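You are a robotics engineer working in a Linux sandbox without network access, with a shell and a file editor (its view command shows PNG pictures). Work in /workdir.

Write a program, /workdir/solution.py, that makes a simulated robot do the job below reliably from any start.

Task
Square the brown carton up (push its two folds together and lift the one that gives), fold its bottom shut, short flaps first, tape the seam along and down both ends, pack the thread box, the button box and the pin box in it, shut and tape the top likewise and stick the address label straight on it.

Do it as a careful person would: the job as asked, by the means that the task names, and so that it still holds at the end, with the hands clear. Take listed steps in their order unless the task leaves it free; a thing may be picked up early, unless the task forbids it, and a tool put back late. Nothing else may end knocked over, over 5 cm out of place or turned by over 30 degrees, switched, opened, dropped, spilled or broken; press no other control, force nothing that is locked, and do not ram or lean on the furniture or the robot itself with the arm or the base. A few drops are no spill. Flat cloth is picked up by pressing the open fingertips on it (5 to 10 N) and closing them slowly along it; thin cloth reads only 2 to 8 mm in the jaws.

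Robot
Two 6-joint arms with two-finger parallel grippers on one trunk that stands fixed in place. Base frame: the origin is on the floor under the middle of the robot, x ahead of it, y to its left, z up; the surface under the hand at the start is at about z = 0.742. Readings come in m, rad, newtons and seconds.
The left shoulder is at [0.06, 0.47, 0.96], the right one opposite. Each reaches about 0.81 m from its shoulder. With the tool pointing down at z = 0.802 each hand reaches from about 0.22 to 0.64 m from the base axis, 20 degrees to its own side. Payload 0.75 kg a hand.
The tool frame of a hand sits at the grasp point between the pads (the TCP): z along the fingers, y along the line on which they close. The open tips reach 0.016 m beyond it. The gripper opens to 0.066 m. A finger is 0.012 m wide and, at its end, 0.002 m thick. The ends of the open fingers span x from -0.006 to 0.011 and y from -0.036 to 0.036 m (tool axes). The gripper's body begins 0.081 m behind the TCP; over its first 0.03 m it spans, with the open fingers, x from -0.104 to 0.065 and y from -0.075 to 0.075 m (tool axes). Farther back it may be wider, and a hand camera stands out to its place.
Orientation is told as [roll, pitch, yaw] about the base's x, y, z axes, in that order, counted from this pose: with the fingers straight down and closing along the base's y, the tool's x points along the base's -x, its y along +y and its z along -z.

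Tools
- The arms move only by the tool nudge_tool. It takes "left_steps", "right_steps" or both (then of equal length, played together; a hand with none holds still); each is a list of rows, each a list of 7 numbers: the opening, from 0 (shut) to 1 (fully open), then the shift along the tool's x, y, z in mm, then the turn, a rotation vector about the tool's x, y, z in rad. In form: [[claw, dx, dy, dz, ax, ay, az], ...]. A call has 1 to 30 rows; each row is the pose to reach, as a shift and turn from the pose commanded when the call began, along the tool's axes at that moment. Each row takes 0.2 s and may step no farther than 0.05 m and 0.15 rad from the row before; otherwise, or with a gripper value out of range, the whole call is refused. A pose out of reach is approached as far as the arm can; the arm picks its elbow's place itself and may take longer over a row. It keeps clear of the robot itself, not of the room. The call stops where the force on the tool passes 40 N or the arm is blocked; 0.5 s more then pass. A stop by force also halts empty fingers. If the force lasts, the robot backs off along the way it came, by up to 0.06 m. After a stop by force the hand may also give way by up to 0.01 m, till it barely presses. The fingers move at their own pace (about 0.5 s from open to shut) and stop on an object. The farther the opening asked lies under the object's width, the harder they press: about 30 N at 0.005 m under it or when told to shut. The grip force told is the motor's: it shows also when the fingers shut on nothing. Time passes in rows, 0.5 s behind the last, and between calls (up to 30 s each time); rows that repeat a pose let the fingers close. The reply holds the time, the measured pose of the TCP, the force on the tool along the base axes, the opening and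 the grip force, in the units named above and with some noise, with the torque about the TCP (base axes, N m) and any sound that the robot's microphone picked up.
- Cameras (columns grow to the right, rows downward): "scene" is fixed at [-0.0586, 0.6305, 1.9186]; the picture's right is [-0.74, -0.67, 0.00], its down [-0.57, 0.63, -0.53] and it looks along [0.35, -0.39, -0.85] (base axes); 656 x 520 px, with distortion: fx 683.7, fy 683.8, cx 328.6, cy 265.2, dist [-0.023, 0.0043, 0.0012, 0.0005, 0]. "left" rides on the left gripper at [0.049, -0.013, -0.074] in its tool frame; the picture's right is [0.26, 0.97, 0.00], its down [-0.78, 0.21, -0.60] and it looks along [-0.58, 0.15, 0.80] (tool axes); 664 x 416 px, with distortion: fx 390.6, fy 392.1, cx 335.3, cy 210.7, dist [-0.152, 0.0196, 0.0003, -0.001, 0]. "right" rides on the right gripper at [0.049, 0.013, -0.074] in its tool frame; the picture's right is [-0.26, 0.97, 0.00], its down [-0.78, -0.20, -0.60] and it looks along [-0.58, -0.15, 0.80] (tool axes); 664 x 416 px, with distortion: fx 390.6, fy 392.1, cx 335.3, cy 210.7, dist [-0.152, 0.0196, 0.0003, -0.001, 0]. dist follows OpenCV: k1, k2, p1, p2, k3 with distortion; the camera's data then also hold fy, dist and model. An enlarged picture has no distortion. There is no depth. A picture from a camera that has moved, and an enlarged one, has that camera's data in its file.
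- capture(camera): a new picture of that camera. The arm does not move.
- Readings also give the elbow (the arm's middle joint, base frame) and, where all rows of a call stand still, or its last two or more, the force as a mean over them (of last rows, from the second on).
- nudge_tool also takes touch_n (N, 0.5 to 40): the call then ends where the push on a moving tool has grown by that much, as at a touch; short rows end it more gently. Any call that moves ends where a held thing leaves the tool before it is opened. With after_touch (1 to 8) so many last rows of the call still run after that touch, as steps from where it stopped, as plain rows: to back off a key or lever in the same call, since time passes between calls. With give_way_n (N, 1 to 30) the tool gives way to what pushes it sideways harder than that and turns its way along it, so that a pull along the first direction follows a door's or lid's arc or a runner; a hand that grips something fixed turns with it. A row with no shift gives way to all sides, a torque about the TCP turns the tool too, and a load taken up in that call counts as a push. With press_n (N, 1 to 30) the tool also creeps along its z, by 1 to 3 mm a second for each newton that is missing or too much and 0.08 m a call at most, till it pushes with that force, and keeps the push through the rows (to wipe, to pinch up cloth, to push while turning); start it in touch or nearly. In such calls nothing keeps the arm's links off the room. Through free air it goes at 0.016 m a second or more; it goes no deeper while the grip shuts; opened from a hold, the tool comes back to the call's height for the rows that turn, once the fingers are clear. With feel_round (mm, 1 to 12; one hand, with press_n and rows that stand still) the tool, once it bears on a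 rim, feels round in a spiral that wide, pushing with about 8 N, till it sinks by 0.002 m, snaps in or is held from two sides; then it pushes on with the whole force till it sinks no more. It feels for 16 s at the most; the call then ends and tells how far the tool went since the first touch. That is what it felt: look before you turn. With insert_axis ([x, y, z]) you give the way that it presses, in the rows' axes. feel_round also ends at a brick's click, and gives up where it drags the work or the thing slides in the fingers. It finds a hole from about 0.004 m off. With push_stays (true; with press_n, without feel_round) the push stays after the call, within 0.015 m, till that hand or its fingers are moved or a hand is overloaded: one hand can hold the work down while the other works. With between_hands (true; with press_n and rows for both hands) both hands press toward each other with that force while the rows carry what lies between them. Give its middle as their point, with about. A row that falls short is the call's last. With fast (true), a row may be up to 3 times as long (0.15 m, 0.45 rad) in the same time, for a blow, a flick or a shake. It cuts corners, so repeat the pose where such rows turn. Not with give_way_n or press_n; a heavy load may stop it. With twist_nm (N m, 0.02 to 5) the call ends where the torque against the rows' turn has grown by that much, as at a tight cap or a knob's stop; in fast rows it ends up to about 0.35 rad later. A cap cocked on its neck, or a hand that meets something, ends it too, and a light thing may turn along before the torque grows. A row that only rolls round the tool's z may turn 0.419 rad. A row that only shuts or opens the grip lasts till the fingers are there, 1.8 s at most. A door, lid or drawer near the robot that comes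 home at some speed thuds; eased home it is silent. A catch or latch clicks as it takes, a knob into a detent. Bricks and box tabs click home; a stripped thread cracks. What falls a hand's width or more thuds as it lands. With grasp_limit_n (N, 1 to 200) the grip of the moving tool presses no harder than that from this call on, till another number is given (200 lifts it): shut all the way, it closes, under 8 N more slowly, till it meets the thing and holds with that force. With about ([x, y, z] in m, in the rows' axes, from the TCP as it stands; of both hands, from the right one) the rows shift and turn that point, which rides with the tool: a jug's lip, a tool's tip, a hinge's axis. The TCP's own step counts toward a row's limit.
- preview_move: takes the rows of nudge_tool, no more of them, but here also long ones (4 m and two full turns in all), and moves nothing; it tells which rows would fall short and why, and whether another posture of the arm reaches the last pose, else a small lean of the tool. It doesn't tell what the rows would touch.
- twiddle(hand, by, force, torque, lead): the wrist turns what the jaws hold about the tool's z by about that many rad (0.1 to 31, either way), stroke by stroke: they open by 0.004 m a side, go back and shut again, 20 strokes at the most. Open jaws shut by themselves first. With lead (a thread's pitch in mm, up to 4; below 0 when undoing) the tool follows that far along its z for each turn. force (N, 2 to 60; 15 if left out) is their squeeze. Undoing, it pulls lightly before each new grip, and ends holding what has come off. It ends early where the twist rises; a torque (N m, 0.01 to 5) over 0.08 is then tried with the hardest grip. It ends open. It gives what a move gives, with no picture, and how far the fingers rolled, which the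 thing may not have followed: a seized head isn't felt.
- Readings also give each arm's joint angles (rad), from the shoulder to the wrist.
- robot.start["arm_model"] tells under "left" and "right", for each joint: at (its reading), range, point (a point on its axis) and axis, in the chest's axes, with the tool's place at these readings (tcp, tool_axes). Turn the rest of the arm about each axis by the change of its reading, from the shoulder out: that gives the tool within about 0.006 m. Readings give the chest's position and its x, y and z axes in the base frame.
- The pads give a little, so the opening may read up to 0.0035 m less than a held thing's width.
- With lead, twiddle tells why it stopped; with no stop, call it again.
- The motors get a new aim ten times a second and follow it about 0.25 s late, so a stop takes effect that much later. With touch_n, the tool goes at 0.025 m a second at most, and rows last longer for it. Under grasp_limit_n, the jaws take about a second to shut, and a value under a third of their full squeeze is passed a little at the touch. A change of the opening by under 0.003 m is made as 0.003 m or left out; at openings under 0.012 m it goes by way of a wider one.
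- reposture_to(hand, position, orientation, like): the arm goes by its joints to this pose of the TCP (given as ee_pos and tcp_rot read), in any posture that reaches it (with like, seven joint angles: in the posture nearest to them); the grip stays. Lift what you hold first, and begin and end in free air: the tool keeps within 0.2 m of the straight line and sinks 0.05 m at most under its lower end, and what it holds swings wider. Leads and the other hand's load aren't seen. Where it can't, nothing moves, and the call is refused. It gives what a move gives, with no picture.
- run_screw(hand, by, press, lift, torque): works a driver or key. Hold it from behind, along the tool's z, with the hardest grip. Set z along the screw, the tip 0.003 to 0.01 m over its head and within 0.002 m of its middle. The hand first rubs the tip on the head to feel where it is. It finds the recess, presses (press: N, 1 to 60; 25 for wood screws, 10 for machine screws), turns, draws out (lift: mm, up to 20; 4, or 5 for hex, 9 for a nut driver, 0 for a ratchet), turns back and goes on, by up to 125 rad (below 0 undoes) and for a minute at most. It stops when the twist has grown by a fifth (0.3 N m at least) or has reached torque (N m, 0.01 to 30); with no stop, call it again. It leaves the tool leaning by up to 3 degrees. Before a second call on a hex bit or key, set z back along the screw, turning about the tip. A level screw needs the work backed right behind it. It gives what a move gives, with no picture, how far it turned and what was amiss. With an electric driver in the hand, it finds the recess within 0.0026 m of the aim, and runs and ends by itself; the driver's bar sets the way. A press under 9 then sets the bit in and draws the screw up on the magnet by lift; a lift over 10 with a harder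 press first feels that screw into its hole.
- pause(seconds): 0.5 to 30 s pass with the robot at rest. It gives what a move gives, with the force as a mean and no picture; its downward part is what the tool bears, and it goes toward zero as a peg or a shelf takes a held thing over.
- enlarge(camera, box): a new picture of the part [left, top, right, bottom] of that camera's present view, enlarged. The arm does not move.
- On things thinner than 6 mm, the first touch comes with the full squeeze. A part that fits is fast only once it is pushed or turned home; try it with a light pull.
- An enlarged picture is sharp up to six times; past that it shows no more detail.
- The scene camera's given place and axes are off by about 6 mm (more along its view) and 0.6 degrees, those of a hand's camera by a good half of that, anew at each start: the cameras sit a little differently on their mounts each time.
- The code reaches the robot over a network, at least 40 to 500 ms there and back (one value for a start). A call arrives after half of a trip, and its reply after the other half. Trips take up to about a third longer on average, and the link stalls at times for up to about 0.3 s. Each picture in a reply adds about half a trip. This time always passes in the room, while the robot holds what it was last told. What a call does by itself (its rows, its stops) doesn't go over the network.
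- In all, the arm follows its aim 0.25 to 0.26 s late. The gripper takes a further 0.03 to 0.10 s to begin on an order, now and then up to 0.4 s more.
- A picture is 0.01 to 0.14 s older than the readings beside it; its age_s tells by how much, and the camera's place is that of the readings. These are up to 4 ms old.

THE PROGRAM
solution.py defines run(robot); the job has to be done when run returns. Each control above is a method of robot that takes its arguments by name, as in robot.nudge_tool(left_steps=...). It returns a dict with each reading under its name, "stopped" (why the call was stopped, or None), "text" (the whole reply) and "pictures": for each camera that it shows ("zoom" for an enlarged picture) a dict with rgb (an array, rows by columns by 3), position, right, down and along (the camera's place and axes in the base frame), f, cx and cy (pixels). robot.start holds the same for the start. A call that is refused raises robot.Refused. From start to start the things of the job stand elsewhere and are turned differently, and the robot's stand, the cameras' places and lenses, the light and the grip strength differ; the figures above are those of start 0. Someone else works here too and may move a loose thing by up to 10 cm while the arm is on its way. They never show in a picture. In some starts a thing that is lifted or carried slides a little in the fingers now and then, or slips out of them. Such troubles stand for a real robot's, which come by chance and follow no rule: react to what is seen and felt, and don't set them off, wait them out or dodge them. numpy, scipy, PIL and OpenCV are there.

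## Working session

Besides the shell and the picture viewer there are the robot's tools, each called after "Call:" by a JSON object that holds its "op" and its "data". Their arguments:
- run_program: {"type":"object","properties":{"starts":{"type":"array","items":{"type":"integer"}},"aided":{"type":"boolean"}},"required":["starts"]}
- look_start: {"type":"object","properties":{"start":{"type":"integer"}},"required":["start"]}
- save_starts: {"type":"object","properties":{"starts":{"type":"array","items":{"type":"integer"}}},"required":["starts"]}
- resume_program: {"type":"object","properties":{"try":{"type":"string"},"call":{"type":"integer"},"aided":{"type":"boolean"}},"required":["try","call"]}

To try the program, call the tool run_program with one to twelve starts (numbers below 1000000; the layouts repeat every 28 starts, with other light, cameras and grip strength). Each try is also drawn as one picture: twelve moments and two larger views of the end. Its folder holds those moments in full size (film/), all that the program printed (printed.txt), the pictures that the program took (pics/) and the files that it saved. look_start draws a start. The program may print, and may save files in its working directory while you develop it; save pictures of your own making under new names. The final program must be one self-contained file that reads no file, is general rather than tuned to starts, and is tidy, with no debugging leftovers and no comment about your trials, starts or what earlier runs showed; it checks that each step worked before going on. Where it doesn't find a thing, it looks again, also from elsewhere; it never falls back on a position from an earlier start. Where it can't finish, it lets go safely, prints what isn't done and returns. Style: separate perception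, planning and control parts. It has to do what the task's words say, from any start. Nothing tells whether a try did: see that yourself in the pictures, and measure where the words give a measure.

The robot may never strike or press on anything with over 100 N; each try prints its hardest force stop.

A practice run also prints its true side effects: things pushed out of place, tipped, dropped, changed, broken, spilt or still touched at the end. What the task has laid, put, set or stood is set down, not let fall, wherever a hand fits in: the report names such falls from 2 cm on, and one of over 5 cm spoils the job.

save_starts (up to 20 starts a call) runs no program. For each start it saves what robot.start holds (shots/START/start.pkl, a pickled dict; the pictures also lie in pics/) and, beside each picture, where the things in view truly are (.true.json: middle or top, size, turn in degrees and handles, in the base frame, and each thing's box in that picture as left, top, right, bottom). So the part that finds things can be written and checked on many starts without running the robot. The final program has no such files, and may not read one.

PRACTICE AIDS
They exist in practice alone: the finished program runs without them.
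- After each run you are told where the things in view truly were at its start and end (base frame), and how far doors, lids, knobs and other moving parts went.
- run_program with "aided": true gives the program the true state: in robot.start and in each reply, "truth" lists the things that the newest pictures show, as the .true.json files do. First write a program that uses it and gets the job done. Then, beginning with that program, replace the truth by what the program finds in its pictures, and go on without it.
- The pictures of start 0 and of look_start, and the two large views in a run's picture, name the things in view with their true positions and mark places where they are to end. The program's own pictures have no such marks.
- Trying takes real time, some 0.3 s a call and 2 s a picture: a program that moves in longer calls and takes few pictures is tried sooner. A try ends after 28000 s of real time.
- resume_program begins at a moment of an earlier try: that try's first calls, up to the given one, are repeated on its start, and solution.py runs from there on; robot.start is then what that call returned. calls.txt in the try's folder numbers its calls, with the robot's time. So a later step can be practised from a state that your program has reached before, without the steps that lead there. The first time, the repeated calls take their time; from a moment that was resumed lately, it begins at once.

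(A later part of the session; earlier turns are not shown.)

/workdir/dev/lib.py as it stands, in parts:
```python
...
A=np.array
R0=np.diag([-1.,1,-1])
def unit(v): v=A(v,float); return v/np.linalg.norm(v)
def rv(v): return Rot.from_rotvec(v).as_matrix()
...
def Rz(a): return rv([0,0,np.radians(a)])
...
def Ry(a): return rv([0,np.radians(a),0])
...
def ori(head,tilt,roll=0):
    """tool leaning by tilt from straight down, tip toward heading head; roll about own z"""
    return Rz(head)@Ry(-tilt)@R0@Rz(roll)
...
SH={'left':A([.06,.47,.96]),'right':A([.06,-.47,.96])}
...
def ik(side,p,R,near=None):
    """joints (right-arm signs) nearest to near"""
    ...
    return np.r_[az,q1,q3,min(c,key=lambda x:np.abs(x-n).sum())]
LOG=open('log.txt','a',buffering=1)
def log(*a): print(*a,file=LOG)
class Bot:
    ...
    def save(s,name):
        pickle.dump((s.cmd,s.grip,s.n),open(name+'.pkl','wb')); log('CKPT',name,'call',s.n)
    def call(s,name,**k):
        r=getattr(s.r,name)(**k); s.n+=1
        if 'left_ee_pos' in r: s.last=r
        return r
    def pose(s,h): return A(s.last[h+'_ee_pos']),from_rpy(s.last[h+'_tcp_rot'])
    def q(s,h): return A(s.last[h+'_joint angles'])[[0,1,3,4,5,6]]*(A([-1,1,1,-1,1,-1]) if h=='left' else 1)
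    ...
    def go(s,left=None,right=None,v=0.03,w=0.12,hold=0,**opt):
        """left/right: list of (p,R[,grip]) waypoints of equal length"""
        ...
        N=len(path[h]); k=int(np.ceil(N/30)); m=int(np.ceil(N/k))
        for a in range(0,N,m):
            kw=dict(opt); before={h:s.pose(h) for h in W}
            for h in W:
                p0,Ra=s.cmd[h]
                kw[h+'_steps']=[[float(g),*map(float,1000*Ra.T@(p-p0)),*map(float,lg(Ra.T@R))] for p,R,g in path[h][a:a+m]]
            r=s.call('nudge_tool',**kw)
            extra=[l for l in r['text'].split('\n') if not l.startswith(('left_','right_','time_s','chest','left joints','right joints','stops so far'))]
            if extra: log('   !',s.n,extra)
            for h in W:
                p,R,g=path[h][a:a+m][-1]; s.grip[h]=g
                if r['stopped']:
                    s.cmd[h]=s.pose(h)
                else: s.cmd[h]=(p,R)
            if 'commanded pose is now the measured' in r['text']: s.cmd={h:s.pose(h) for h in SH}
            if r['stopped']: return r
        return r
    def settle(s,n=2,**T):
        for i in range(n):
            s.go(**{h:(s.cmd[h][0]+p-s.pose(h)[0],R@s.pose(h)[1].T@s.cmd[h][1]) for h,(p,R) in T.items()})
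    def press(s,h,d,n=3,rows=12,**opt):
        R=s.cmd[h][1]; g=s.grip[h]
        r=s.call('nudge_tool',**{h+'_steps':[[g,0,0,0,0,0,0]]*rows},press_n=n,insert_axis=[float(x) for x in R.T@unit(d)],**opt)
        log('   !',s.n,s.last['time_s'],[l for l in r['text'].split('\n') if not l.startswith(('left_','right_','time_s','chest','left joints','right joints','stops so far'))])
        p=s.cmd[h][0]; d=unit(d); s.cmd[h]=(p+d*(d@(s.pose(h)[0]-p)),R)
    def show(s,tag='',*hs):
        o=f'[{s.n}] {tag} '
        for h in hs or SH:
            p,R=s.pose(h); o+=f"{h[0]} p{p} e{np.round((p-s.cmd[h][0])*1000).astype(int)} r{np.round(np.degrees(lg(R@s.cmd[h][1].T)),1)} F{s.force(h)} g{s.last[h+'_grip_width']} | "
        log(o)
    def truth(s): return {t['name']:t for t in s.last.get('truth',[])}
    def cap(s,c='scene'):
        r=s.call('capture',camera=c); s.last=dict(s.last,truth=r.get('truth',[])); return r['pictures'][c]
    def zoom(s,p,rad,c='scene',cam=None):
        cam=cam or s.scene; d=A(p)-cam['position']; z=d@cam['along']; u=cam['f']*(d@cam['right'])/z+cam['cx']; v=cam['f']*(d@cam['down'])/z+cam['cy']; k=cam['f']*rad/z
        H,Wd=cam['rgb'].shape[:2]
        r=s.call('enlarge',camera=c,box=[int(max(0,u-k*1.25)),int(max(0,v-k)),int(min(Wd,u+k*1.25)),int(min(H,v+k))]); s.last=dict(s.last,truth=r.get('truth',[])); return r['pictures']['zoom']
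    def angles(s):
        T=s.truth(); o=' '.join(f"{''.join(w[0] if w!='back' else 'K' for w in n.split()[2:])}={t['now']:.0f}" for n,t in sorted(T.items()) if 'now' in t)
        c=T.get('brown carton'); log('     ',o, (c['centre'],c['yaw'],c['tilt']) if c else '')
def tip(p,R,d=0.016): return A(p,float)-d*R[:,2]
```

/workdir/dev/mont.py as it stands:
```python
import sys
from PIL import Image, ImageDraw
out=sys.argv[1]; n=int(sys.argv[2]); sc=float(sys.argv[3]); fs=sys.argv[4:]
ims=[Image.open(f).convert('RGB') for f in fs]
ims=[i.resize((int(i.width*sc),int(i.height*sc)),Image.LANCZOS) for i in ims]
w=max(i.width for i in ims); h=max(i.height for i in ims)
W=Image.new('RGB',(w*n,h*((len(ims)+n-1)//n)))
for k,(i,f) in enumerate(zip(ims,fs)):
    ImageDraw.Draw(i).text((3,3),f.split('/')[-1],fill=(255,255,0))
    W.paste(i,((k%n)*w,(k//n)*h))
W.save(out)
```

```bash
cd /workdir && dev/L; dev/V 2 1
```

```text
/workdir/runs/008_start4
   ! 3 8.3 []
[3] touch l p[0.4503 0.1613 0.7643] e[2 1 0] r[-0.   0.1 -0.1] F[-1.8  2.3 10.8] g0.0534 | 
   ! 4 11.4 []
[4] touch r p[ 0.5039 -0.2262  0.786 ] e[1 0 0] r[-0.  -0.   0.2] F[ 0.7 -0.7  7.6] g0.0531 | 
   ! 5 ['stopped in row 1 (left hand): the force on the tool passed its limit at 40 N (the readings are from after the stop); the commanded pose is now the measured one']
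[5] in l p[0.455  0.159  0.7644] e[0 0 0] r[0. 0. 0.] F[ 4.5 -3.3 -2. ] g0.0531 | r p[ 0.4991 -0.2156  0.7769] e[0 0 0] r[0. 0. 0.] F[ 5.7  3.7 -4.3] g0.0531 | 
CKPT down call 6
[7] in l p[0.4547 0.1566 0.7656] e[-1  4  1] r[ 0.1  0.1 -0. ] F[-8.2  5.7  1.8] g0.0531 | r p[ 0.4972 -0.211   0.7773] e[-1 -5 -1] r[-0.1  0.2 -0.2] F[-2.9 -1.6 -2.3] g0.0531 | 
      Kbf=0 Ktf=0 Kw=178 lbf=0 ltf=0 lw=2 rbf=-0 rtf=-0 rw=2 ([0.466, 0.036, 0.744], -82.0, 0)
[8] in l p[0.4562 0.151  0.7663] e[0 4 2] r[ 0.1  0.  -0. ] F[-9.3  6.9  3. ] g0.0531 | r p[ 0.4966 -0.2019  0.7804] e[ 0 -6  1] r[-0.1 -0.2 -0.3] F[-5.2 -2.7 -1.6] g0.0531 | 
      Kbf=0 Ktf=0 Kw=178 ftf=0 lbf=0 ltf=0 lw=2 rbf=-0 rtf=-0 rw=2 ([0.466, 0.036, 0.744], -82.0, 0)
[9] in l p[0.4569 0.1456 0.7664] e[-1  4  2] r[ 0.1  0.1 -0. ] F[-9.6  7.1  2.7] g0.0531 | r p[ 0.498  -0.1915  0.7859] e[ 3 -6  6] r[ 0.1 -0.7 -0.3] F[-8.7 -5.3  0.6] g0.0531 | 
      Kbf=0 Ktf=0 Kw=178 ftf=0 lbf=0 ltf=0 lw=2 rbf=-0 rtf=-0 rw=2 ([0.466, 0.034, 0.744], -82.0, 0)
[10] in l p[0.4571 0.1389 0.7661] e[-1  4  2] r[ 0.1  0.  -0. ] F[-11.    6.4   3.3] g0.0531 | r p[ 0.4975 -0.1809  0.7891] e[ 4 -5  8] r[ 0.1 -0.9 -0.2] F[-11.4  -5.2   1.8] g0.0531 | 
      Kbf=0 Ktf=0 Kw=178 ftf=0 lbf=0 ltf=0 lw=2 rbf=-0 rtf=-0 rw=2 ([0.465, 0.027, 0.744], -81.0, 0)
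[11] in l p[0.4581 0.134  0.7656] e[-1  5  1] r[0.2 0.  0.1] F[-10.4   7.5   2.3] g0.0531 | r p[ 0.4963 -0.1718  0.7895] e[ 4 -6  8] r[ 0.2 -0.8 -0.3] F[-10.7  -6.8   1.8] g0.0531 | 
      Kbf=0 Ktf=0 Kw=178 ftf=0 lbf=0 ltf=0 lw=2 rbf=-0 rtf=-0 rw=2 ([0.464, 0.022, 0.744], -79.0, 0)
[12] in l p[0.4591 0.1276 0.7662] e[-1  4  2] r[0.2 0.  0.1] F[-10.5   7.2   1.8] g0.0531 | r p[ 0.4947 -0.1613  0.7904] e[ 4 -5  7] r[ 0.2 -0.7 -0.3] F[-10.6  -6.2   1.7] g0.0531 | 
      Kbf=0 Ktf=0 Kw=178 ftf=0 lbf=0 ltf=0 lw=2 rbf=-0 rtf=-0 rw=2 ([0.465, 0.016, 0.744], -79.0, 0)
[13] in l p[0.4606 0.1216 0.7665] e[0 4 2] r[ 0.1  0.  -0. ] F[-11.2   8.7   2.7] g0.0531 | r p[ 0.4937 -0.1512  0.7914] e[ 4 -5  7] r[ 0.2 -0.7 -0.3] F[-11.6  -6.4   1.9] g0.0531 | 
      Kbf=0 Ktf=0 Kw=178 ftf=0 lbf=0 ltf=0 lw=2 rbf=-0 rtf=-0 rw=2 ([0.466, 0.01, 0.744], -79.0, 0)
[14] in l p[0.4617 0.1162 0.7659] e[0 5 2] r[0.2 0.  0.1] F[-10.9   8.3   3.3] g0.0531 | r p[ 0.4923 -0.1409  0.7924] e[ 4 -5  7] r[ 0.2 -0.7 -0.3] F[-11.9  -7.8   1.7] g0.0531 | 
      Kbf=0 Ktf=0 Kw=178 ftf=0 lbf=0 ltf=0 lw=2 rbf=-0 rtf=-0 rw=2 ([0.467, 0.005, 0.744], -79.0, 0)
[15] in l p[0.4626 0.109  0.7664] e[0 3 2] r[ 0.2  0.  -0. ] F[-10.5   9.2   2.2] g0.0531 | r p[ 0.4907 -0.1312  0.793 ] e[ 4 -5  7] r[ 0.2 -0.7 -0.2] F[-11.1  -6.7   2.9] g0.0531 | 
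      Kbf=0 Ktf=0 Kw=178 ftf=0 lbf=0 ltf=0 lw=2 rbf=-0 rtf=-0 rw=2 ([0.469, -0.003, 0.744], -79.0, 0)
[16] in l p[0.4629 0.1032 0.7664] e[0 4 2] r[ 0.2  0.  -0. ] F[-11.1   8.6   3.7] g0.0531 | r p[ 0.4897 -0.1229  0.7937] e[ 5 -6  7] r[ 0.2 -0.7 -0.3] F[-10.4  -7.    2.1] g0.0531 | 
      Kbf=0 Ktf=0 Kw=178 ftf=0 lbf=0 ltf=0 lw=2 rbf=-0 rtf=-0 rw=2 ([0.469, -0.008, 0.744], -79.0, 0)
```

```bash
cd /workdir && cat > solution.py <<'E'
import sys; sys.path.insert(0,'/workdir/dev')
from lib import *
def run(robot):
    b=Bot(robot); b.scene=robot.start['pictures']['scene']
    T=b.truth(); c=T['brown carton']; C=A(c['centre']); C[2]=.742; u=Rz(c['yaw'])[:,0]; Z=A([0,0,1.])
    Af=C-.1*u; B=C+.1*u; Cf=C+.24*u
    RL=ori(c['yaw'],22); RR=ori(c['yaw']+180,18)
    pl=tip(Af-.02*u,RL); pr=tip(Cf+.02*u,RR)
    b.go(left=(pl+.1*Z,RL,.6),right=(pr+.15*Z,RR,.6))
    b.go(left=(pl+.02*Z,RL),right=(pr+.02*Z,RR))
    z={}
    for h in SH:
        b.go(**{h:(b.cmd[h][0]-.05*Z,None)},touch_n=5,v=.004); b.show('touch',h); z[h]=b.pose(h)[0][2]
        b.go(**{h:(b.cmd[h][0]+.015*Z,None)}); b.show('up',h)
    b.go(left=(b.cmd['left'][0]-.013*Z+.016*u,None),right=(b.cmd['right'][0]-.016*u-.017*Z,None)); b.show('in')
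    b.zoom(C+.07*u,.25)
    b.save('down')
    for i in range(10):
        b.go(left=(b.cmd['left'][0]+.006*u,None),right=(b.cmd['right'][0]-.01*u+.001*Z,None),v=.005); b.show('in'); b.angles()
    b.zoom(C+.07*u,.25)
E
```

```text
(no output)
```

Call:
{"op": "run_program", "data": {"starts": [15], "aided": true}}

```text
start 15: the program ran to its end; ended at 25 s after 19 calls; force stops 1, the hardest at 40 N; side effects: pc carton is still touched; pc carton right is still touched; pc carton back is still touched; pc carton left is still touched; picture: runs/009_start15/film.png
truly, at the start (base frame, m): brown carton middle [0.463, 0.07, 0.744], turned -90.0 degrees; thread box middle [0.415, 0.301, 0.757], turned -29.0 degrees; brown carton inside top [0.421, 0.07, 0.815], turned -90.0 degrees; button box middle [0.637, 0.262, 0.756], turned -46.0 degrees; pin box middle [0.379, 0.451, 0.753], turned -121.0 degrees; address label middle [0.354, -0.325, 0.815], turned -98.0 degrees; brown carton back bottom flap middle [0.378, -0.07, 0.753], turned to 0.0 degrees (shut 90.0, open 0.0); brown carton left bottom flap middle [0.383, 0.1, 0.75], turned to 0.0 degrees (shut 90.0, open 0.0); brown carton front bottom flap middle [0.379, 0.07, 0.744], turned to 0.0 degrees (shut 90.0, open 0.0); brown carton back wall middle [0.462, -0.07, 0.753], turned to 178.0 degrees (shut 90.0, open 0.0); brown carton left wall middle [0.463, 0.1, 0.75], turned to 2.0 degrees (shut 90.0, open 0.0); brown carton left top flap middle [0.543, 0.099, 0.75], turned to 0.0 degrees (shut 90.0, open 0.0); brown carton back top flap middle [0.546, -0.071, 0.753], turned to 0.0 degrees (shut 90.0, open 0.0); brown carton front top flap middle [0.547, 0.069, 0.744],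 turned to 0.0 degrees (shut 90.0, open 0.0); label feeder middle [0.386, -0.329, 0.777], turned -98.0 degrees
truly, at the end (base frame, m): brown carton middle [0.499, 0.087, 0.744], turned -88.0 degrees; thread box middle [0.415, 0.301, 0.757], turned -29.0 degrees; brown carton inside top [0.457, 0.086, 0.815], turned -88.0 degrees; button box middle [0.637, 0.262, 0.756], turned -46.0 degrees; pin box middle [0.379, 0.451, 0.753], turned -121.0 degrees; address label middle [0.354, -0.325, 0.815], turned -98.0 degrees; brown carton left wall middle [0.498, 0.117, 0.75], turned to 2.0 degrees (shut 90.0, open 0.0); brown carton right wall middle [0.506, -0.083, 0.746], turned to 2.0 degrees (shut 90.0, open 0.0); brown carton left bottom flap middle [0.418, 0.114, 0.75], turned to 0.0 degrees (shut 90.0, open 0.0); brown carton back wall middle [0.505, -0.052, 0.753], turned to 178.0 degrees (shut 90.0, open 0.0); brown carton right bottom flap middle [0.426, -0.086, 0.746], turned to -0.0 degrees (shut 90.0, open 0.0); brown carton right top flap middle [0.586, -0.079, 0.746], turned to -0.0 degrees (shut 90.0, open 0.0); brown carton left top flap middle [0.578, 0.121, 0.75], turned to 0.0 degrees (shut 90.0, open 0.0); brown carton front bottom flap middle [0.415, 0.084, 0.744], turned to 0.0 degrees (shut 90.0, open 0.0); brown carton back bottom flap middle [0.421, -0.056, 0.753], turned to 0.0 degrees (shut 90.0, open 0.0); brown carton back top flap middle [0.589, -0.049, 0.753], turned to 0.0 degrees (shut 90.0, open 0.0)
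truly, parts that move: brown carton back bottom flap turns from 90 (shut) to 0 (open) degrees: 0 at the start, 0 to 0 on the way, 0 at the end; brown carton left bottom flap turns from 90 (shut) to 0 (open) degrees: 0 at the start, 0 to 0 on the way, 0 at the end; brown carton front bottom flap turns from 90 (shut) to 0 (open) degrees: 0 at the start, 0 to 0 on the way, 0 at the end; brown carton back wall turns from 90 (shut) to 0 (open) degrees: 178 at the start, 178 to 178 on the way, 178 at the end; brown carton left wall turns from 90 (shut) to 0 (open) degrees: 2 at the start, 2 to 2 on the way, 2 at the end; brown carton left top flap turns from 90 (shut) to 0 (open) degrees: 0 at the start, 0 to 0 on the way, 0 at the end; brown carton back top flap turns from 90 (shut) to 0 (open) degrees: 0 at the start, 0 to 0 on the way, 0 at the end; brown carton front top flap turns from 90 (shut) to 0 (open) degrees: 0 at the start, 0 to 0 on the way, 0 at the end
```

```bash
cd /workdir && dev/L; dev/V 2 1
```

```text
/workdir/runs/009_start15
   ! 3 ["stopped in row 7 (left hand): the force on the tool changed by as much as was asked; the commanded pose now lies on the row's line, as far along as the tool got"]
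[3] touch l p[0.4597 0.1955 0.7602] e[0 0 0] r[0. 0. 0.] F[-2.7  1.1 -0.2] g0.04 | 
[4] up l p[0.459  0.197  0.7676] e[-1  2 -8] r[ 0.3  0.3 -0.2] F[10.1 -5.1 -7.6] g0.04 | 
   ! 5 ["stopped in row 11 (right hand): the force on the tool changed by as much as was asked; the commanded pose now lies on the row's line, as far along as the tool got"]
[5] touch r p[ 0.4655 -0.1944  0.7573] e[0 0 0] r[0. 0. 0.] F[ 6.6  4.4 -1.7] g0.04 | 
[6] up r p[ 0.4607 -0.1966  0.7646] e[-5 -2 -8] r[-0.6  1.   0.4] F[ 5.7  2.8 -7.4] g0.04 | 
[7] in l p[0.4597 0.1894 0.761 ] e[ 0 10 -1] r[0.6 0.6 0.7] F[-17.3  13.9  16.6] g0.0385 | r p[ 0.4617 -0.1825  0.7604] e[-4 -4  5] r[-0.3  0.2  0.7] F[-7.8 -4.8  4.6] g0.04 | 
CKPT down call 8
[9] in l p[0.4605 0.1889 0.7612] e[ 1 15 -1] r[0.7 0.9 1.4] F[-21.4  17.4  20. ] g0.0378 | r p[ 0.4644 -0.1724  0.7608] e[-1 -4  5] r[-0.2 -0.1  0.3] F[-9.3 -6.7  2.9] g0.04 | 
      Kbf=0 Ktf=0 Kw=178 fbf=0 ftf=0 lbf=0 ltf=0 lw=2 ([0.465, 0.079, 0.744], -92.0, 0)
   ! 10 ['stopped in row 3 (left hand): the force on the tool passed its limit at 40 N (the readings are from after the stop); the commanded pose is now the measured one']
[10] in l p[0.4601 0.1887 0.7616] e[0 0 0] r[0. 0. 0.] F[-1.7  1.3  4.7] g0.0387 | r p[ 0.4675 -0.1717  0.7603] e[0 0 0] r[0. 0. 0.] F[-1.2 -1.1 -0.5] g0.04 | 
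      Kbf=0 Ktf=0 Kw=178 fbf=0 ftf=0 lbf=0 ltf=0 lw=2 ([0.465, 0.08, 0.744], -92.0, 0)
[11] in l p[0.4607 0.1891 0.7615] e[1 6 0] r[ 0.4 -0.2  0.1] F[-5.6  6.   2.1] g0.04 | r p[ 0.4714 -0.1706  0.7632] e[ 4 -9  2] r[-0.2 -0.3 -0. ] F[-10.2  -7.7   2.4] g0.04 | 
      Kbf=0 Ktf=0 Kw=178 fbf=-0 ftf=0 lbf=0 ltf=0 lw=2 ([0.469, 0.081, 0.744], -90.0, 0)
[12] in l p[0.4647 0.1901 0.7612] e[ 5 13  0] r[ 0.5 -0.7  0.1] F[-10.6  11.8   3.7] g0.04 | r p[ 0.4756 -0.1698  0.7634] e[  8 -18   1] r[-0.6 -0.4 -0.5] F[-10.4 -12.9   2.8] g0.0398 | 
      Kbf=0 Ktf=0 Kw=178 fbf=0 ftf=0 lbf=0 ltf=0 lw=2 ([0.473, 0.082, 0.744], -90.0, 0)
[13] in l p[0.4691 0.1908 0.7613] e[ 9 20  0] r[ 0.8 -0.8  0.3] F[-12.3  14.3   5.4] g0.0403 | r p[ 0.4795 -0.1693  0.7632] e[ 12 -28   0] r[-1.  -0.4 -0.9] F[-11.  -16.1   3.7] g0.0398 | 
      Kbf=0 Ktf=0 Kw=178 fbf=0 ftf=0 lbf=0 ltf=0 lw=2 ([0.477, 0.082, 0.744], -90.0, 0)
[14] in l p[0.4728 0.1924 0.7612] e[13 28  0] r[ 1.2 -0.8  0.7] F[-13.8  18.7   6.8] g0.0403 | r p[ 0.4857 -0.1677  0.7631] e[ 18 -36  -1] r[-1.4 -0.5 -1. ] F[-12.2 -20.7   5.6] g0.0398 | 
      Kbf=0 Ktf=0 Kw=178 fbf=0 ftf=0 lbf=0 ltf=0 lw=2 ([0.482, 0.084, 0.744], -89.0, 0)
[15] in l p[0.4754 0.1938 0.7611] e[15 35 -1] r[ 1.3 -0.8  1.2] F[-15.6  21.4  10.1] g0.0405 | r p[ 0.4909 -0.1667  0.7629] e[ 23 -45  -2] r[-1.8 -0.6 -1.1] F[-12.9 -24.8   7.3] g0.0398 | 
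      Kbf=0 Ktf=0 Kw=178 fbf=0 ftf=0 lbf=0 ltf=0 lw=2 ([0.485, 0.086, 0.744], -89.0, 0)
[16] in l p[0.4795 0.1945 0.7609] e[19 42 -1] r[ 1.5 -0.8  1.4] F[-16.7  24.9  12.3] g0.0407 | r p[ 0.4968 -0.1659  0.7631] e[ 29 -54  -3] r[-2.2 -0.7 -1.5] F[-13.4 -26.9   6.3] g0.0398 | 
      Kbf=0 Ktf=0 Kw=178 fbf=0 ftf=0 lbf=0 ltf=0 lw=2 ([0.49, 0.086, 0.744], -88.0, 0)
[17] in l p[0.4847 0.1948 0.7608] e[25 48 -1] r[ 1.8 -0.9  1.8] F[-19.1  28.7  14.5] g0.0409 | r p[ 0.5036 -0.166   0.7628] e[ 36 -64  -4] r[-2.7 -0.9 -2.1] F[-13.7 -31.1   6.8] g0.0396 | 
      Kbf=0 Ktf=0 Kw=178 fbf=0 ftf=0 lbf=0 ltf=0 lw=2 ([0.495, 0.087, 0.744], -88.0, 0)
   ! 18 ['stopped in row 3 (right hand): the arm was blocked (hand on something outside); the commanded pose is now the measured one']
[18] in l p[0.4874 0.1948 0.7608] e[0 0 0] r[0. 0. 0.] F[0.4 1.1 1.8] g0.0403 | r p[ 0.5094 -0.165   0.7637] e[0 0 0] r[0. 0. 0.] F[ 3.   1.7 -0.2] g0.04 | 
      Kbf=0 Ktf=0 Kw=178 fbf=0 ftf=0 lbf=0 ltf=0 lw=2 ([0.499, 0.087, 0.744], -88.0, 0)
```

```bash
cd /workdir && cat > dev/fitk.py <<'E'
import sys,re,os; os.chdir('/tmp'); sys.path.insert(0,'/workdir/dev')
from lib import *
def jac(side,q):
    S=SH[side]; Ra=rv([0,0,q[0]]); ay=Ra[:,1]
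    E=S+Ra@rv([0,q[1]+.196,0])[:,2]*.3058; F=Ra@rv([0,q[1]+q[2],0]); W=E+.3*F[:,2]
    G=F@rv([0,0,q[3]]); Rt=G@rv([0,q[4],0]); P=W+.2*Rt[:,2]
    ax=[A([0,0,1.]),ay,ay,F[:,2],G[:,1],Rt[:,2]]; pt=[S,S,E,W,W,W]
    return A([np.r_[np.cross(a,P-p),a] for a,p in zip(ax,pt)]).T
num=r'\[([^\]]*)\]'
for run,RL,RR in (('009_start15',ori(-90,22),ori(90,18)),('004_start4',ori(-82,40),ori(98,40))):
  txt=open(f'/workdir/runs/{run}/'+('log.txt' if '009' in run else 'printed.txt')).read()
  for side,k,Rc in (('left','l',RL),('right','r',RR)):
    print(run,side)
    for m in list(re.finditer(k+' p'+num+' e'+num+' r'+num+' F'+num,txt))[(8 if '009' in run else 4):(13 if '009' in run else 9)]:
        p,e,r,F=[A(list(map(float,g.split()))) for g in m.groups()]
        q=ik(side,p,rv(np.radians(r))@Rc); qc=ik(side,p-e/1000,Rc); J=jac(side,q)
        print(np.round(q-qc,3),np.round(J[:3].T@F,2))
E
python3 dev/fitk.py
```

```text
009_start15 left
[ 0.056 -0.011  0.016  0.028  0.001  0.026] [3.89 0.77 6.37 1.75 3.02 0.  ]
[ 0.07  -0.014  0.026  0.026 -0.003  0.035] [ 4.58 -0.32  6.58  1.91  3.38  0.  ]
[ 0.085 -0.014  0.026  0.03   0.002  0.042] [ 5.84 -0.95  6.93  2.23  3.66  0.  ]
[ 0.099 -0.01   0.016  0.04   0.009  0.04 ] [ 6.93 -1.35  7.72  2.56  4.22 -0.  ]
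[0. 0. 0. 0. 0. 0.] [ 0.58 -0.89 -0.43  0.05 -0.07  0.  ]
009_start15 right
[-0.071 -0.011  0.021 -0.025  0.006 -0.038] [-5.12  1.21  6.3  -1.97  3.38 -0.  ]
[-0.088 -0.012  0.024 -0.031  0.008 -0.05 ] [-6.77  0.82  6.73 -2.43  3.76  0.  ]
[-0.105 -0.011  0.025 -0.038  0.01  -0.057] [-7.67  1.59  7.43 -2.74  4.04 -0.  ]
[-0.124 -0.01   0.027 -0.048  0.011 -0.06 ] [-9.63  1.75  8.01 -3.29  4.39  0.  ]
[0. 0. 0. 0. 0. 0.] [-0.15 -0.57 -1.17  0.1  -0.66  0.  ]
004_start4 left
[ 0.001 -0.008 -0.006  0.045  0.012 -0.043] [ 0.35 -1.11  0.08  0.03  0.25 -0.  ]
[ 0.001 -0.009 -0.001  0.039  0.012 -0.039] [-0.31 -1.53  0.17 -0.01  0.61  0.  ]
[ 0.003 -0.021 -0.001  0.049  0.016 -0.051] [ 0.36 -5.18  0.32  0.03  1.54  0.  ]
[ 0.005 -0.03   0.002  0.052  0.022 -0.059] [ 0.7  -8.2   1.6   0.32  2.79 -0.  ]
[ 0.008 -0.012  0.001  0.019  0.025 -0.016] [ 0.18 -0.11  0.3   0.08  0.07  0.  ]
004_start4 right
[-0.    -0.009 -0.003 -0.009  0.012  0.01 ] [ 0.6  -0.34  0.86 -0.1   0.8  -0.  ]
[-0.    -0.009 -0.003 -0.009  0.012  0.01 ] [ 0.55 -0.57  0.7  -0.05  0.79  0.  ]
[-0.    -0.009 -0.003 -0.009  0.012  0.01 ] [ 0.28 -0.71  0.55 -0.06  0.71  0.  ]
[ 0.    -0.01  -0.003 -0.01   0.01   0.012] [ 0.23 -0.86  0.49 -0.05  0.72  0.  ]
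[ 0.    -0.008 -0.005 -0.012  0.014  0.014] [ 1.44  0.54  1.87 -0.26  1.22  0.  ]
```

```bash
cd /workdir && python3 - <<'E'
s=open('dev/lib.py').read()
s=s.replace("LOG=open(",'''def jac(side,q):
    S=SH[side]; Ra=rv([0,0,q[0]]); ay=Ra[:,1]
    E=S+Ra@rv([0,q[1]+.196,0])[:,2]*.3058; F=Ra@rv([0,q[1]+q[2],0]); W=E+.3*F[:,2]
    G=F@rv([0,0,q[3]]); Rt=G@rv([0,q[4],0]); P=W+.2*Rt[:,2]
    ax=[A([0,0,1.]),ay,ay,F[:,2],G[:,1],Rt[:,2]]; pt=[S,S,E,W,W,W]
    return A([np.r_[np.cross(a,P-p),a] for a,p in zip(ax,pt)]).T
KP=A([75,300,280,65,170,60.])
def lead(side,p,R,F):
    """command pose that presses with F at pose p,R"""
    J=jac(side,ik(side,p,R)); d=J@((J[:3].T@F)/KP); return p+d[:3],rv(d[3:])@R
LOG=open(''')
s=s.replace("        if 'left_ee_pos' in r: s.last=r\n","""        if 'left_ee_pos' in r: s.last=r
        if name=='nudge_tool': pickle.dump((s.n,k,s.cmd,{a:b for a,b in r.items() if a!='pictures'}),TR); TR.flush()
""")
s=s.replace("def log(*a)","TR=open('trace.pkl','ab')\ndef log(*a)")
s=s.replace("if extra: log('   !',s.n,extra)","if extra: log('   !',s.n,[e[:110] for e in extra if 'as much as was asked' not in e])")
s=s.replace("    def press(s,","""    def touch(s,h,d,dist=.05,n=5):
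        r=s.go(**{h:(s.cmd[h][0]+dist*unit(d),None)},touch_n=n,v=.004); return s.pose(h)[0] if r['stopped'] else None
    def press(s,""")
open('dev/lib.py','w').write(s)
E
cat > solution.py <<'E'
import sys; sys.path.insert(0,'/workdir/dev')
from lib import *
Z=A([0,0,1.])
def run(robot):
    b=Bot(robot); b.scene=robot.start['pictures']['scene']
    for tl,tr,roll,hl,hr,who in ((25,42,0,.0005,.0005,'right'),(25,32,0,.0005,.0005,'right'),(40,40,90,.0005,.007,'right'),(25,42,0,.0005,.0005,'left')):
        log('=====',tl,tr,roll,who)
        b.cap(); T=b.truth(); c=T['brown carton']; C=A(c['centre']); C[2]=.742; u=Rz(c['yaw'])[:,0]
        R={'left':ori(c['yaw'],tl,-roll),'right':ori(c['yaw']+180,tr,roll)}; sg={'left':1,'right':-1}
        P={'left':tip(C-.122*u,R['left']),'right':tip(C+.262*u,R['right'])}
        b.go(**{h:(P[h]+.06*Z,R[h],0) for h in SH}); b.go(**{h:(P[h]+.022*Z,R[h],0) for h in SH})
        for h,dz in (('left',hl),('right',hr)):
            P[h][2]=b.touch(h,-Z)[2]+dz; b.go(**{h:(P[h]+.01*Z,R[h])})
        P={h:P[h]+sg[h]*.008*u for h in SH}
        b.go(**{h:(P[h],R[h]) for h in SH},v=.005); b.settle(**{h:(P[h],R[h]) for h in SH}); b.show('hover')
        off={h:b.cmd[h][0]-P[h] for h in SH}
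        P={h:P[h]+sg[h]*.012*u for h in SH}
        for F,z in ((0,0),(8,0),(16,0),(16,.015),(24,.015),(24,.03),(28,.05)):
            b.go(**{h:lead(h,P[h]+off[h]*Z+(z*Z if h==who else 0),R[h],sg[h]*F*u) for h in SH},v=.006)
            if F>10: b.show(f'F{F} z{z}'); b.angles()
            if b.truth()['brown carton left wall']['now']>6: b.zoom(C+.07*u,.25); return
        b.zoom(C+.07*u,.25)
        b.go(**{h:lead(h,P[h],R[h],sg[h]*15*u) for h in SH},v=.01)
        b.go(**{h:[(P[h]-sg[h]*.02*u+.003*Z,R[h]),(P[h]-sg[h]*.02*u+.08*Z,R[h])] for h in SH},v=.02)
E
```

```text
(no output)
```

Call:
{"op": "run_program", "data": {"starts": [15], "aided": true}}

```text
start 15: the program ran to its end; ended at 102 s after 80 calls; force stops 3, the hardest at 49 N; side effects: none; picture: runs/010_start15/film.png
truly, at the start (base frame, m): brown carton middle [0.463, 0.07, 0.744], turned -90.0 degrees; thread box middle [0.415, 0.301, 0.757], turned -29.0 degrees; brown carton inside top [0.421, 0.07, 0.815], turned -90.0 degrees; button box middle [0.637, 0.262, 0.756], turned -46.0 degrees; pin box middle [0.379, 0.451, 0.753], turned -121.0 degrees; address label middle [0.354, -0.325, 0.815], turned -98.0 degrees; brown carton back bottom flap middle [0.378, -0.07, 0.753], turned to 0.0 degrees (shut 90.0, open 0.0); brown carton left bottom flap middle [0.383, 0.1, 0.75], turned to 0.0 degrees (shut 90.0, open 0.0); brown carton front bottom flap middle [0.379, 0.07, 0.744], turned to 0.0 degrees (shut 90.0, open 0.0); brown carton back wall middle [0.462, -0.07, 0.753], turned to 178.0 degrees (shut 90.0, open 0.0); brown carton left wall middle [0.463, 0.1, 0.75], turned to 2.0 degrees (shut 90.0, open 0.0); brown carton left top flap middle [0.543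, 0.099, 0.75], turned to 0.0 degrees (shut 90.0, open 0.0); brown carton back top flap middle [0.546, -0.071, 0.753], turned to 0.0 degrees (shut 90.0, open 0.0); brown carton front top flap middle [0.547, 0.069, 0.744], turned to 0.0 degrees (shut 90.0, open 0.0); label feeder middle [0.386, -0.329, 0.777], turned -98.0 degrees
truly, at the end (base frame, m): brown carton middle [0.439, 0.001, 0.744], turned -78.0 degrees; thread box middle [0.415, 0.301, 0.757], turned -29.0 degrees; button box middle [0.637, 0.262, 0.756], turned -46.0 degrees; pin box middle [0.379, 0.451, 0.753], turned -121.0 degrees; address label middle [0.353, -0.332, 0.815], turned -99.0 degrees; brown carton right wall middle [0.474, -0.166, 0.746], turned to 2.0 degrees (shut 90.0, open 0.0); label feeder middle [0.385, -0.337, 0.777], turned -99.0 degrees; brown carton left wall middle [0.432, 0.03, 0.75], turned to 2.0 degrees (shut 90.0, open 0.0); brown carton back wall middle [0.468, -0.136, 0.753], turned to 178.0 degrees (shut 90.0, open 0.0); brown carton left top flap middle [0.511, 0.047, 0.75], turned to 0.0 degrees (shut 90.0, open 0.0); brown carton back bottom flap middle [0.386, -0.154, 0.753], turned to 0.0 degrees (shut 90.0, open 0.0); brown carton right top flap middle [0.552, -0.149, 0.746], turned to -0.0 degrees (shut 90.0, open 0.0); brown carton left bottom flap middle [0.354, 0.013, 0.75], turned to 0.0 degrees (shut 90.0, open 0.0); brown carton back top flap middle [0.55, -0.119, 0.753], turned to 0.0 degrees (shut 90.0, open 0.0); blue tape gun middle [0.583, -0.398, 0.769], turned 109.0 degrees; brown carton front top flap middle [0.521, 0.018, 0.744], turned to 0.0 degrees (shut 90.0, open 0.0)
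truly, parts that move: brown carton back bottom flap turns from 90 (shut) to 0 (open) degrees: 0 at the start, 0 to 0 on the way, 0 at the end; brown carton left bottom flap turns from 90 (shut) to 0 (open) degrees: 0 at the start, 0 to 0 on the way, 0 at the end; brown carton front bottom flap turns from 90 (shut) to 0 (open) degrees: 0 at the start, 0 to 0 on the way, 0 at the end; brown carton back wall turns from 90 (shut) to 0 (open) degrees: 178 at the start, 178 to 178 on the way, 178 at the end; brown carton left wall turns from 90 (shut) to 0 (open) degrees: 2 at the start, 2 to 2 on the way, 2 at the end; brown carton left top flap turns from 90 (shut) to 0 (open) degrees: 0 at the start, 0 to 0 on the way, 0 at the end; brown carton back top flap turns from 90 (shut) to 0 (open) degrees: 0 at the start, 0 to 0 on the way, 0 at the end; brown carton front top flap turns from 90 (shut) to 0 (open) degrees: 0 at the start, 0 to 0 on the way, 0 at the end
```

```bash
cd /workdir && dev/L | sed 's/Kbf.*lw/lw/; s/r\[[^]]*\]//g' ; dev/V 2 1 zoom
```

```text
/workdir/runs/010_start15
===== 25 42 0 right
   ! 3 ['stopped in row 2 (right hand): the force on the tool passed its limit at 49 N (the readings are from after the']
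   ! 4 []
   ! 6 []
[10] hover l p[0.463  0.1903 0.7797] e[-4  1 -2]  F[-8.8  4.2  4. ] g0.0 | r p[ 0.4639 -0.1935  0.8007] e[-1 -1  1]  F[-5.  -1.9  2.5] g0.0 | 
[13] F16 z0 l p[0.4398 0.1394 0.7859] e[-2  1 -3]  F[-1.3  1.1  1.3] g0.0 | r p[ 0.4394 -0.1474  0.8052] e[-2 -3  0]  F[-5.5 -3.   2.2] g0.0 | 
      lw=2 ([0.463, 0.07, 0.744], -90.0, 0)
[14] F16 z0.015 l p[0.4398 0.1393 0.7859] e[-2  1 -3]  F[-0.8  1.3  1.3] g0.0 | r p[ 0.4384 -0.1475  0.8085] e[ -3  -3 -12]  F[ 1.3  0.8 -7.6] g0.0 | 
      lw=2 ([0.463, 0.07, 0.744], -90.0, 0)
[15] F24 z0.015 l p[0.4275 0.1207 0.789 ] e[-4  2 -3]  F[-7.4  6.5  3. ] g0.0 | r p[ 0.4282 -0.1295  0.8134] e[ -3  -4 -10]  F[ 0.4 -0.9 -4.7] g0.0 | 
      lw=2 ([0.463, 0.07, 0.744], -90.0, 0)
[16] F24 z0.03 l p[0.4279 0.1204 0.7893] e[-4  2 -2]  F[-8.1  4.9  3. ] g0.0 | r p[ 0.4279 -0.1295  0.8267] e[ -3  -5 -11]  F[ 1.1  1.8 -8.1] g0.0 | 
      lw=2 ([0.463, 0.07, 0.744], -90.0, 0)
[17] F28 z0.05 l p[0.4246 0.1102 0.7899] e[-2  2 -3]  F[-5.5  4.4  3.3] g0.0 | r p[ 0.4212 -0.1197  0.8467] e[ -3  -4 -13]  F[ 0.8  0.7 -7.5] g0.0 | 
      lw=2 ([0.463, 0.07, 0.744], -90.0, 0)
===== 25 32 0 right
   ! 24 []
   ! 26 []
[30] hover l p[0.4656 0.1929 0.7602] e[ 1 13 -2]  F[-14.8  12.3  15.2] g0.0 | r p[ 0.4634 -0.1912  0.7849] e[-1  0  1]  F[-8.8 -3.7  2.7] g0.0 | 
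   ! 33 ['stopped in row 4 (left hand): the force on the tool passed its limit at 40 N (the readings are from after the ']
[33] F16 z0 l p[0.4656 0.1913 0.7611] e[0 0 0]  F[-0.1 -0.1  3.6] g0.0004 | r p[ 0.4417 -0.1458  0.7905] e[0 0 0]  F[-4.2 -0.7  0.5] g0.0 | 
      lw=2 ([0.463, 0.07, 0.744], -90.0, 0)
[34] F16 z0.015 l p[0.4667 0.1895 0.7622] e[24 51 -7]  F[-4.3 21.8  8.9] g0.0009 | r p[ 0.4389 -0.1447  0.7947] e[ -3  -4 -10]  F[ 0.1 -0.1 -7.2] g0.0 | 
      lw=2 ([0.463, 0.07, 0.744], -90.0, 0)
[35] F24 z0.015 l p[0.4313 0.1218 0.7719] e[-1  3  0]  F[-7.1  4.1  3.2] g0.0 | r p[ 0.4294 -0.1253  0.8002] e[-2 -4 -8]  F[-1.1 -0.4 -5.9] g0.0 | 
      lw=2 ([0.445, 0.025, 0.744], -84.0, 0)
[36] F24 z0.03 l p[0.4316 0.1216 0.772 ] e[0 3 0]  F[-6.5  4.9  3.2] g0.0 | r p[ 0.429  -0.1256  0.8118] e[ -2  -4 -11]  F[ 1.5  0.  -7.1] g0.0 | 
      lw=2 ([0.445, 0.025, 0.744], -84.0, 0)
[37] F28 z0.05 l p[0.427  0.1121 0.7743] e[0 4 0]  F[-7.3  5.2  2.1] g0.0 | r p[ 0.4232 -0.115   0.8333] e[ -2  -4 -11]  F[ 0.2  0.4 -6. ] g0.0 | 
      lw=2 ([0.445, 0.025, 0.744], -84.0, 0)
===== 40 40 90 right
   ! 43 ['stopped in row 2 (right hand): the force on the tool passed its limit at 40 N (the readings are from after the']
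   ! 44 []
   ! 46 []
[50] hover l p[0.4313 0.1478 0.7854] e[-2  4 -1]  F[-4.6  4.   4.1] g0.0 | r p[ 0.4737 -0.2373  0.7999] e[0 0 6]  F[-8.4 -2.2  4.9] g0.0 | 
[53] F16 z0 l p[0.4147 0.1101 0.7907] e[ 0  5 -4]  F[-6.1  4.1  2.2] g0.0 | r p[ 0.4573 -0.1934  0.8025] e[ 7 -9  5]  F[-2.5 -5.9  4.2] g0.0 | 
      lw=2 ([0.445, 0.025, 0.744], -84.0, 0)
[54] F16 z0.015 l p[0.4149 0.1099 0.7908] e[ 0  5 -4]  F[-5.3  3.6  1.8] g0.0 | r p[ 0.4535 -0.1909  0.8057] e[ 3 -7 -7]  F[ 6.4  0.5 -9. ] g0.0 | 
      lw=2 ([0.445, 0.025, 0.744], -84.0, 0)
[55] F24 z0.015 l p[0.407  0.0948 0.7956] e[ 2  5 -3]  F[-6.8  5.5  5.1] g0.0 | r p[ 0.4373 -0.1646  0.8106] e[-3 -2 -4]  F[-2.9 -0.4 -3.8] g0.0 | 
      lw=2 ([0.445, 0.025, 0.744], -84.0, 0)
[56] F24 z0.03 l p[0.4072 0.0946 0.7957] e[ 2  5 -3]  F[-7.3  4.9  3.5] g0.0 | r p[ 0.4364 -0.1646  0.822 ] e[-4 -2 -8]  F[ 2.2  0.9 -7.5] g0.0 | 
      lw=2 ([0.445, 0.025, 0.744], -84.0, 0)
[57] F28 z0.05 l p[0.4005 0.0883 0.7961] e[ 0  7 -4]  F[-5.2  3.6  1.5] g0.0 | r p[ 0.4319 -0.1556  0.842 ] e[-3 -4 -9]  F[ 2.8  0.8 -7.1] g0.0 | 
      lw=2 ([0.445, 0.025, 0.744], -84.0, 0)
===== 25 42 0 left
   ! 64 []
   ! 66 []
[70] hover l p[0.4404 0.1482 0.7619] e[11 19 -2]  F[-4.3 10.5 16.8] g0.0007 | r p[ 0.4759 -0.2398  0.7829] e[  9 -11   6]  F[-3.8 -5.1  6.4] g0.0 | 
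[73] F16 z0 l p[0.4121 0.1073 0.764 ] e[-4  7 -8]  F[-5.7  5.5  4. ] g0.0 | r p[ 0.459  -0.1951  0.7846] e[  8 -10   4]  F[-4.1 -4.5  3.5] g0.0 | 
      lw=2 ([0.439, 0.001, 0.744], -78.0, 0)
[74] F16 z0.015 l p[0.41   0.1084 0.7659] e[ -5   8 -21]  F[ 1.2 -1.7 -7.4] g0.0 | r p[ 0.459  -0.1949  0.7846] e[  8 -10   4]  F[-2.7 -4.1  2.6] g0.0 | 
      lw=2 ([0.439, 0.001, 0.744], -78.0, 0)
[75] F24 z0.015 l p[0.4011 0.0913 0.7719] e[ -5   8 -19]  F[-0.4  0.5 -3.9] g0.0 | r p[ 0.4551 -0.1828  0.786 ] e[ 15 -19   3]  F[-0.4 -6.5  2.9] g0.0 | 
      lw=2 ([0.439, 0.001, 0.744], -78.0, 0)
[76] F24 z0.03 l p[0.4011 0.0903 0.7855] e[ -5   7 -20]  F[ 3.1 -2.3 -6.7] g0.0 | r p[ 0.4551 -0.1825  0.7861] e[ 15 -18   4]  F[ 1.  -6.1  2.9] g0.0 | 
      lw=2 ([0.439, 0.001, 0.744], -78.0, 0)
[77] F28 z0.05 l p[0.3955 0.0835 0.805 ] e[ -5   9 -23]  F[ 0.7  0.2 -7.8] g0.0 | r p[ 0.4499 -0.1691  0.7873] e[ 15 -15   4]  F[-3.9 -7.5  4.2] g0.0 | 
      lw=2 ([0.439, 0.001, 0.744], -78.0, 0)
```

```bash
cd /workdir
cat > dev/model.py <<'E'
from lib import *
from scipy.spatial import ConvexHull
import cv2, itertools
def box(x,y,z): return A(list(itertools.product(x,y,z)),float)
def hand_parts(side,g):
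    h=g*.033; P={}
    for s in (-1,1):
        P[f'finger{s}']=np.vstack([box((-.003,.009),(s*h,s*(h+.002)),(.016,)),box((-.027,.028),(s*h,s*(h+.02)),(-.054,)),box((-.02,.02),(s*h,s*(h+.022)),(-.078,))])
    c=-.013 if side=='left' else .013
    P['rail']=box((-.03,.032),(-.075,.075),(-.106,-.078)); P['cam']=box((.03,.066),(c-.012,c+.012),(-.094,-.070))
    P['d405']=box((-.118,-.06),(-.022,.022),(-.14,-.092)); P['mount']=box((-.06,-.03),(-.02,.02),(-.135,-.085)); P['wrist']=box((-.032,.04),(-.035,.035),(-.22,-.106))
    return P
def arm_parts(side,p,R,g):
    P={side[0]+':'+k:v@R.T+p for k,v in hand_parts(side,g).items()}
    q=ik(side,p,R)
    if q is not None:
        Ra=rv([0,0,q[0]]); U=Ra@rv([0,q[1]+.196,0]); F=Ra@rv([0,q[1]+q[2],0]); E=SH[side]+.3058*U[:,2]
        P[side[0]+':upper']=box((-.025,.025),(-.03,.03),(0,.3))@U.T+SH[side]
        P[side[0]+':fore']=box((-.025,.025),(-.025,.025),(-.02,.2))@F.T+E; P[side[0]+':fore2']=box((-.035,.035),(-.035,.035),(.2,.32))@F.T+E
    return P
def obox(c,size,R): s=A(size)/2; return box((-s[0],s[0]),(-s[1],s[1]),(-s[2],s[2]))@R.T+c
_F={}
def sep(a,b):
    """lower bound of distance (negative: overlap) between convex point sets, by separating axes"""
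    def axes(v):
        H=ConvexHull(v); n=np.unique(np.round(H.equations[:,:3],3),axis=0); return n
    na,nb=axes(a),axes(b); N=np.vstack([na,nb,np.cross(na[:,None],nb[None]).reshape(-1,3),a.mean(0)-b.mean(0)])
    L=np.linalg.norm(N,axis=1); N=N[L>1e-3]/L[L>1e-3,None]; pa,pb=a@N.T,b@N.T
    return max((pa.min(0)-pb.max(0)).max(),(pb.min(0)-pa.max(0)).max())
def clash(P,Q,lim=.01):
    o=[]
    for k,a in P.items():
        for m,b in Q.items():
            if ((a.min(0)-b.max(0)>lim)|(b.min(0)-a.max(0)>lim)).any(): continue
            d=sep(a,b)
            if d<lim: o.append((k,m,int(round(d*1000))))
    return o
def draw(P,views=((-90,0),(0,0),(0,90)),c=(.42,0,.88),half=.33,px=460):
    """views: (heading of sight, pitch down)"""
    out=[]
    for hd,pt in views:
        V=Rz(hd)@Ry(pt); al,ri,up=V[:,0],-V[:,1],V[:,2]; im=np.full((px,px,3),235,np.uint8); zb=np.full((px,px),9.); yy,xx=np.mgrid[:px,:px]
        for k,v in P.items():
            col=A({'l':(200,110,90),'r':(90,110,200),'c':(90,150,200),'g':(40,140,240)}.get(k[0],(140,150,140)) if k[1]==':' else (140,150,140))
            H=ConvexHull(v); w=np.c_[(v-c)@ri/half*px/2+px/2,-(v-c)@up/half*px/2+px/2,(v-c)@al]
            for s,e in zip(H.simplices,H.equations):
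                if e[:3]@al>-1e-3: continue
                m=np.zeros((px,px),np.uint8); cv2.fillConvexPoly(m,np.int32(w[s,:2].round()),1); m=m>0
                try: co=np.linalg.solve(np.c_[w[s,:2],np.ones(3)],w[s,2])
                except Exception: continue
                z=np.clip(co[0]*xx+co[1]*yy+co[2],w[s,2].min(),w[s,2].max()); m&=z<zb; zb[m]=z[m]; im[m]=np.clip(col*(.75+.35*e[:3]@unit([-.5,.3,.8])),0,255)
        out.append(im)
    return np.hstack(out)
E
cat > solution.py <<'E'
import sys; sys.path.insert(0,'/workdir/dev')
from lib import *
Z=A([0,0,1.])
def run(robot):
    b=Bot(robot); b.scene=robot.start['pictures']['scene']; rng=np.random.default_rng(0)
    P={'left':A([.42,.2,.95]),'right':A([.42,-.2,.95])}
    for h in SH:
        r=b.call('reposture_to',hand=h,position=list(P[h]),orientation=[0,0,0]); b.cmd[h]=(P[h],R0); b.show('rep')
    for i in range(24):
        b.go(**{h:(P[h]+rng.uniform(-.06,.06,3)*[1.5,1,1],ori((-60 if h=='left' else 60)+rng.uniform(-30,30),rng.uniform(10,60),rng.uniform(-60,60)),0) for h in SH},hold=4)
    R={'left':ori(-90,25),'right':ori(90,15)}; P={'left':A([.5,.13,.775]),'right':A([.52,-.13,.775])}
    b.go(**{h:(P[h]+.05*Z,R[h]) for h in SH})
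    for z,dx,dy in ((0,0,0),(-.01,0,0),(-.014,0,0),(-.018,0,0),(-.018,.004,0),(-.018,-.004,0),(-.018,0,.008),(-.018,0,-.008),(-.005,0,0),(.03,0,0)):
        b.go(**{h:(P[h]+[dx,dy,z],R[h]) for h in SH},hold=4); b.show()
    # hand camera against the mat
    for hd,t,ro,z in ((-60,0,0,.9),(-60,30,0,.9),(-60,30,70,.9),(-60,30,-70,.9),(-90,50,0,.88),(-20,20,0,.95)):
        b.go(left=(A([.42,.17,z]),ori(hd,t,ro),1),right=(A([.42,-.17,z]),ori(-hd,t,-ro),1),hold=2); b.cap('left'); b.cap('right'); b.zoom([.42,0,z],.22)
E
```

```text
(no output)
```

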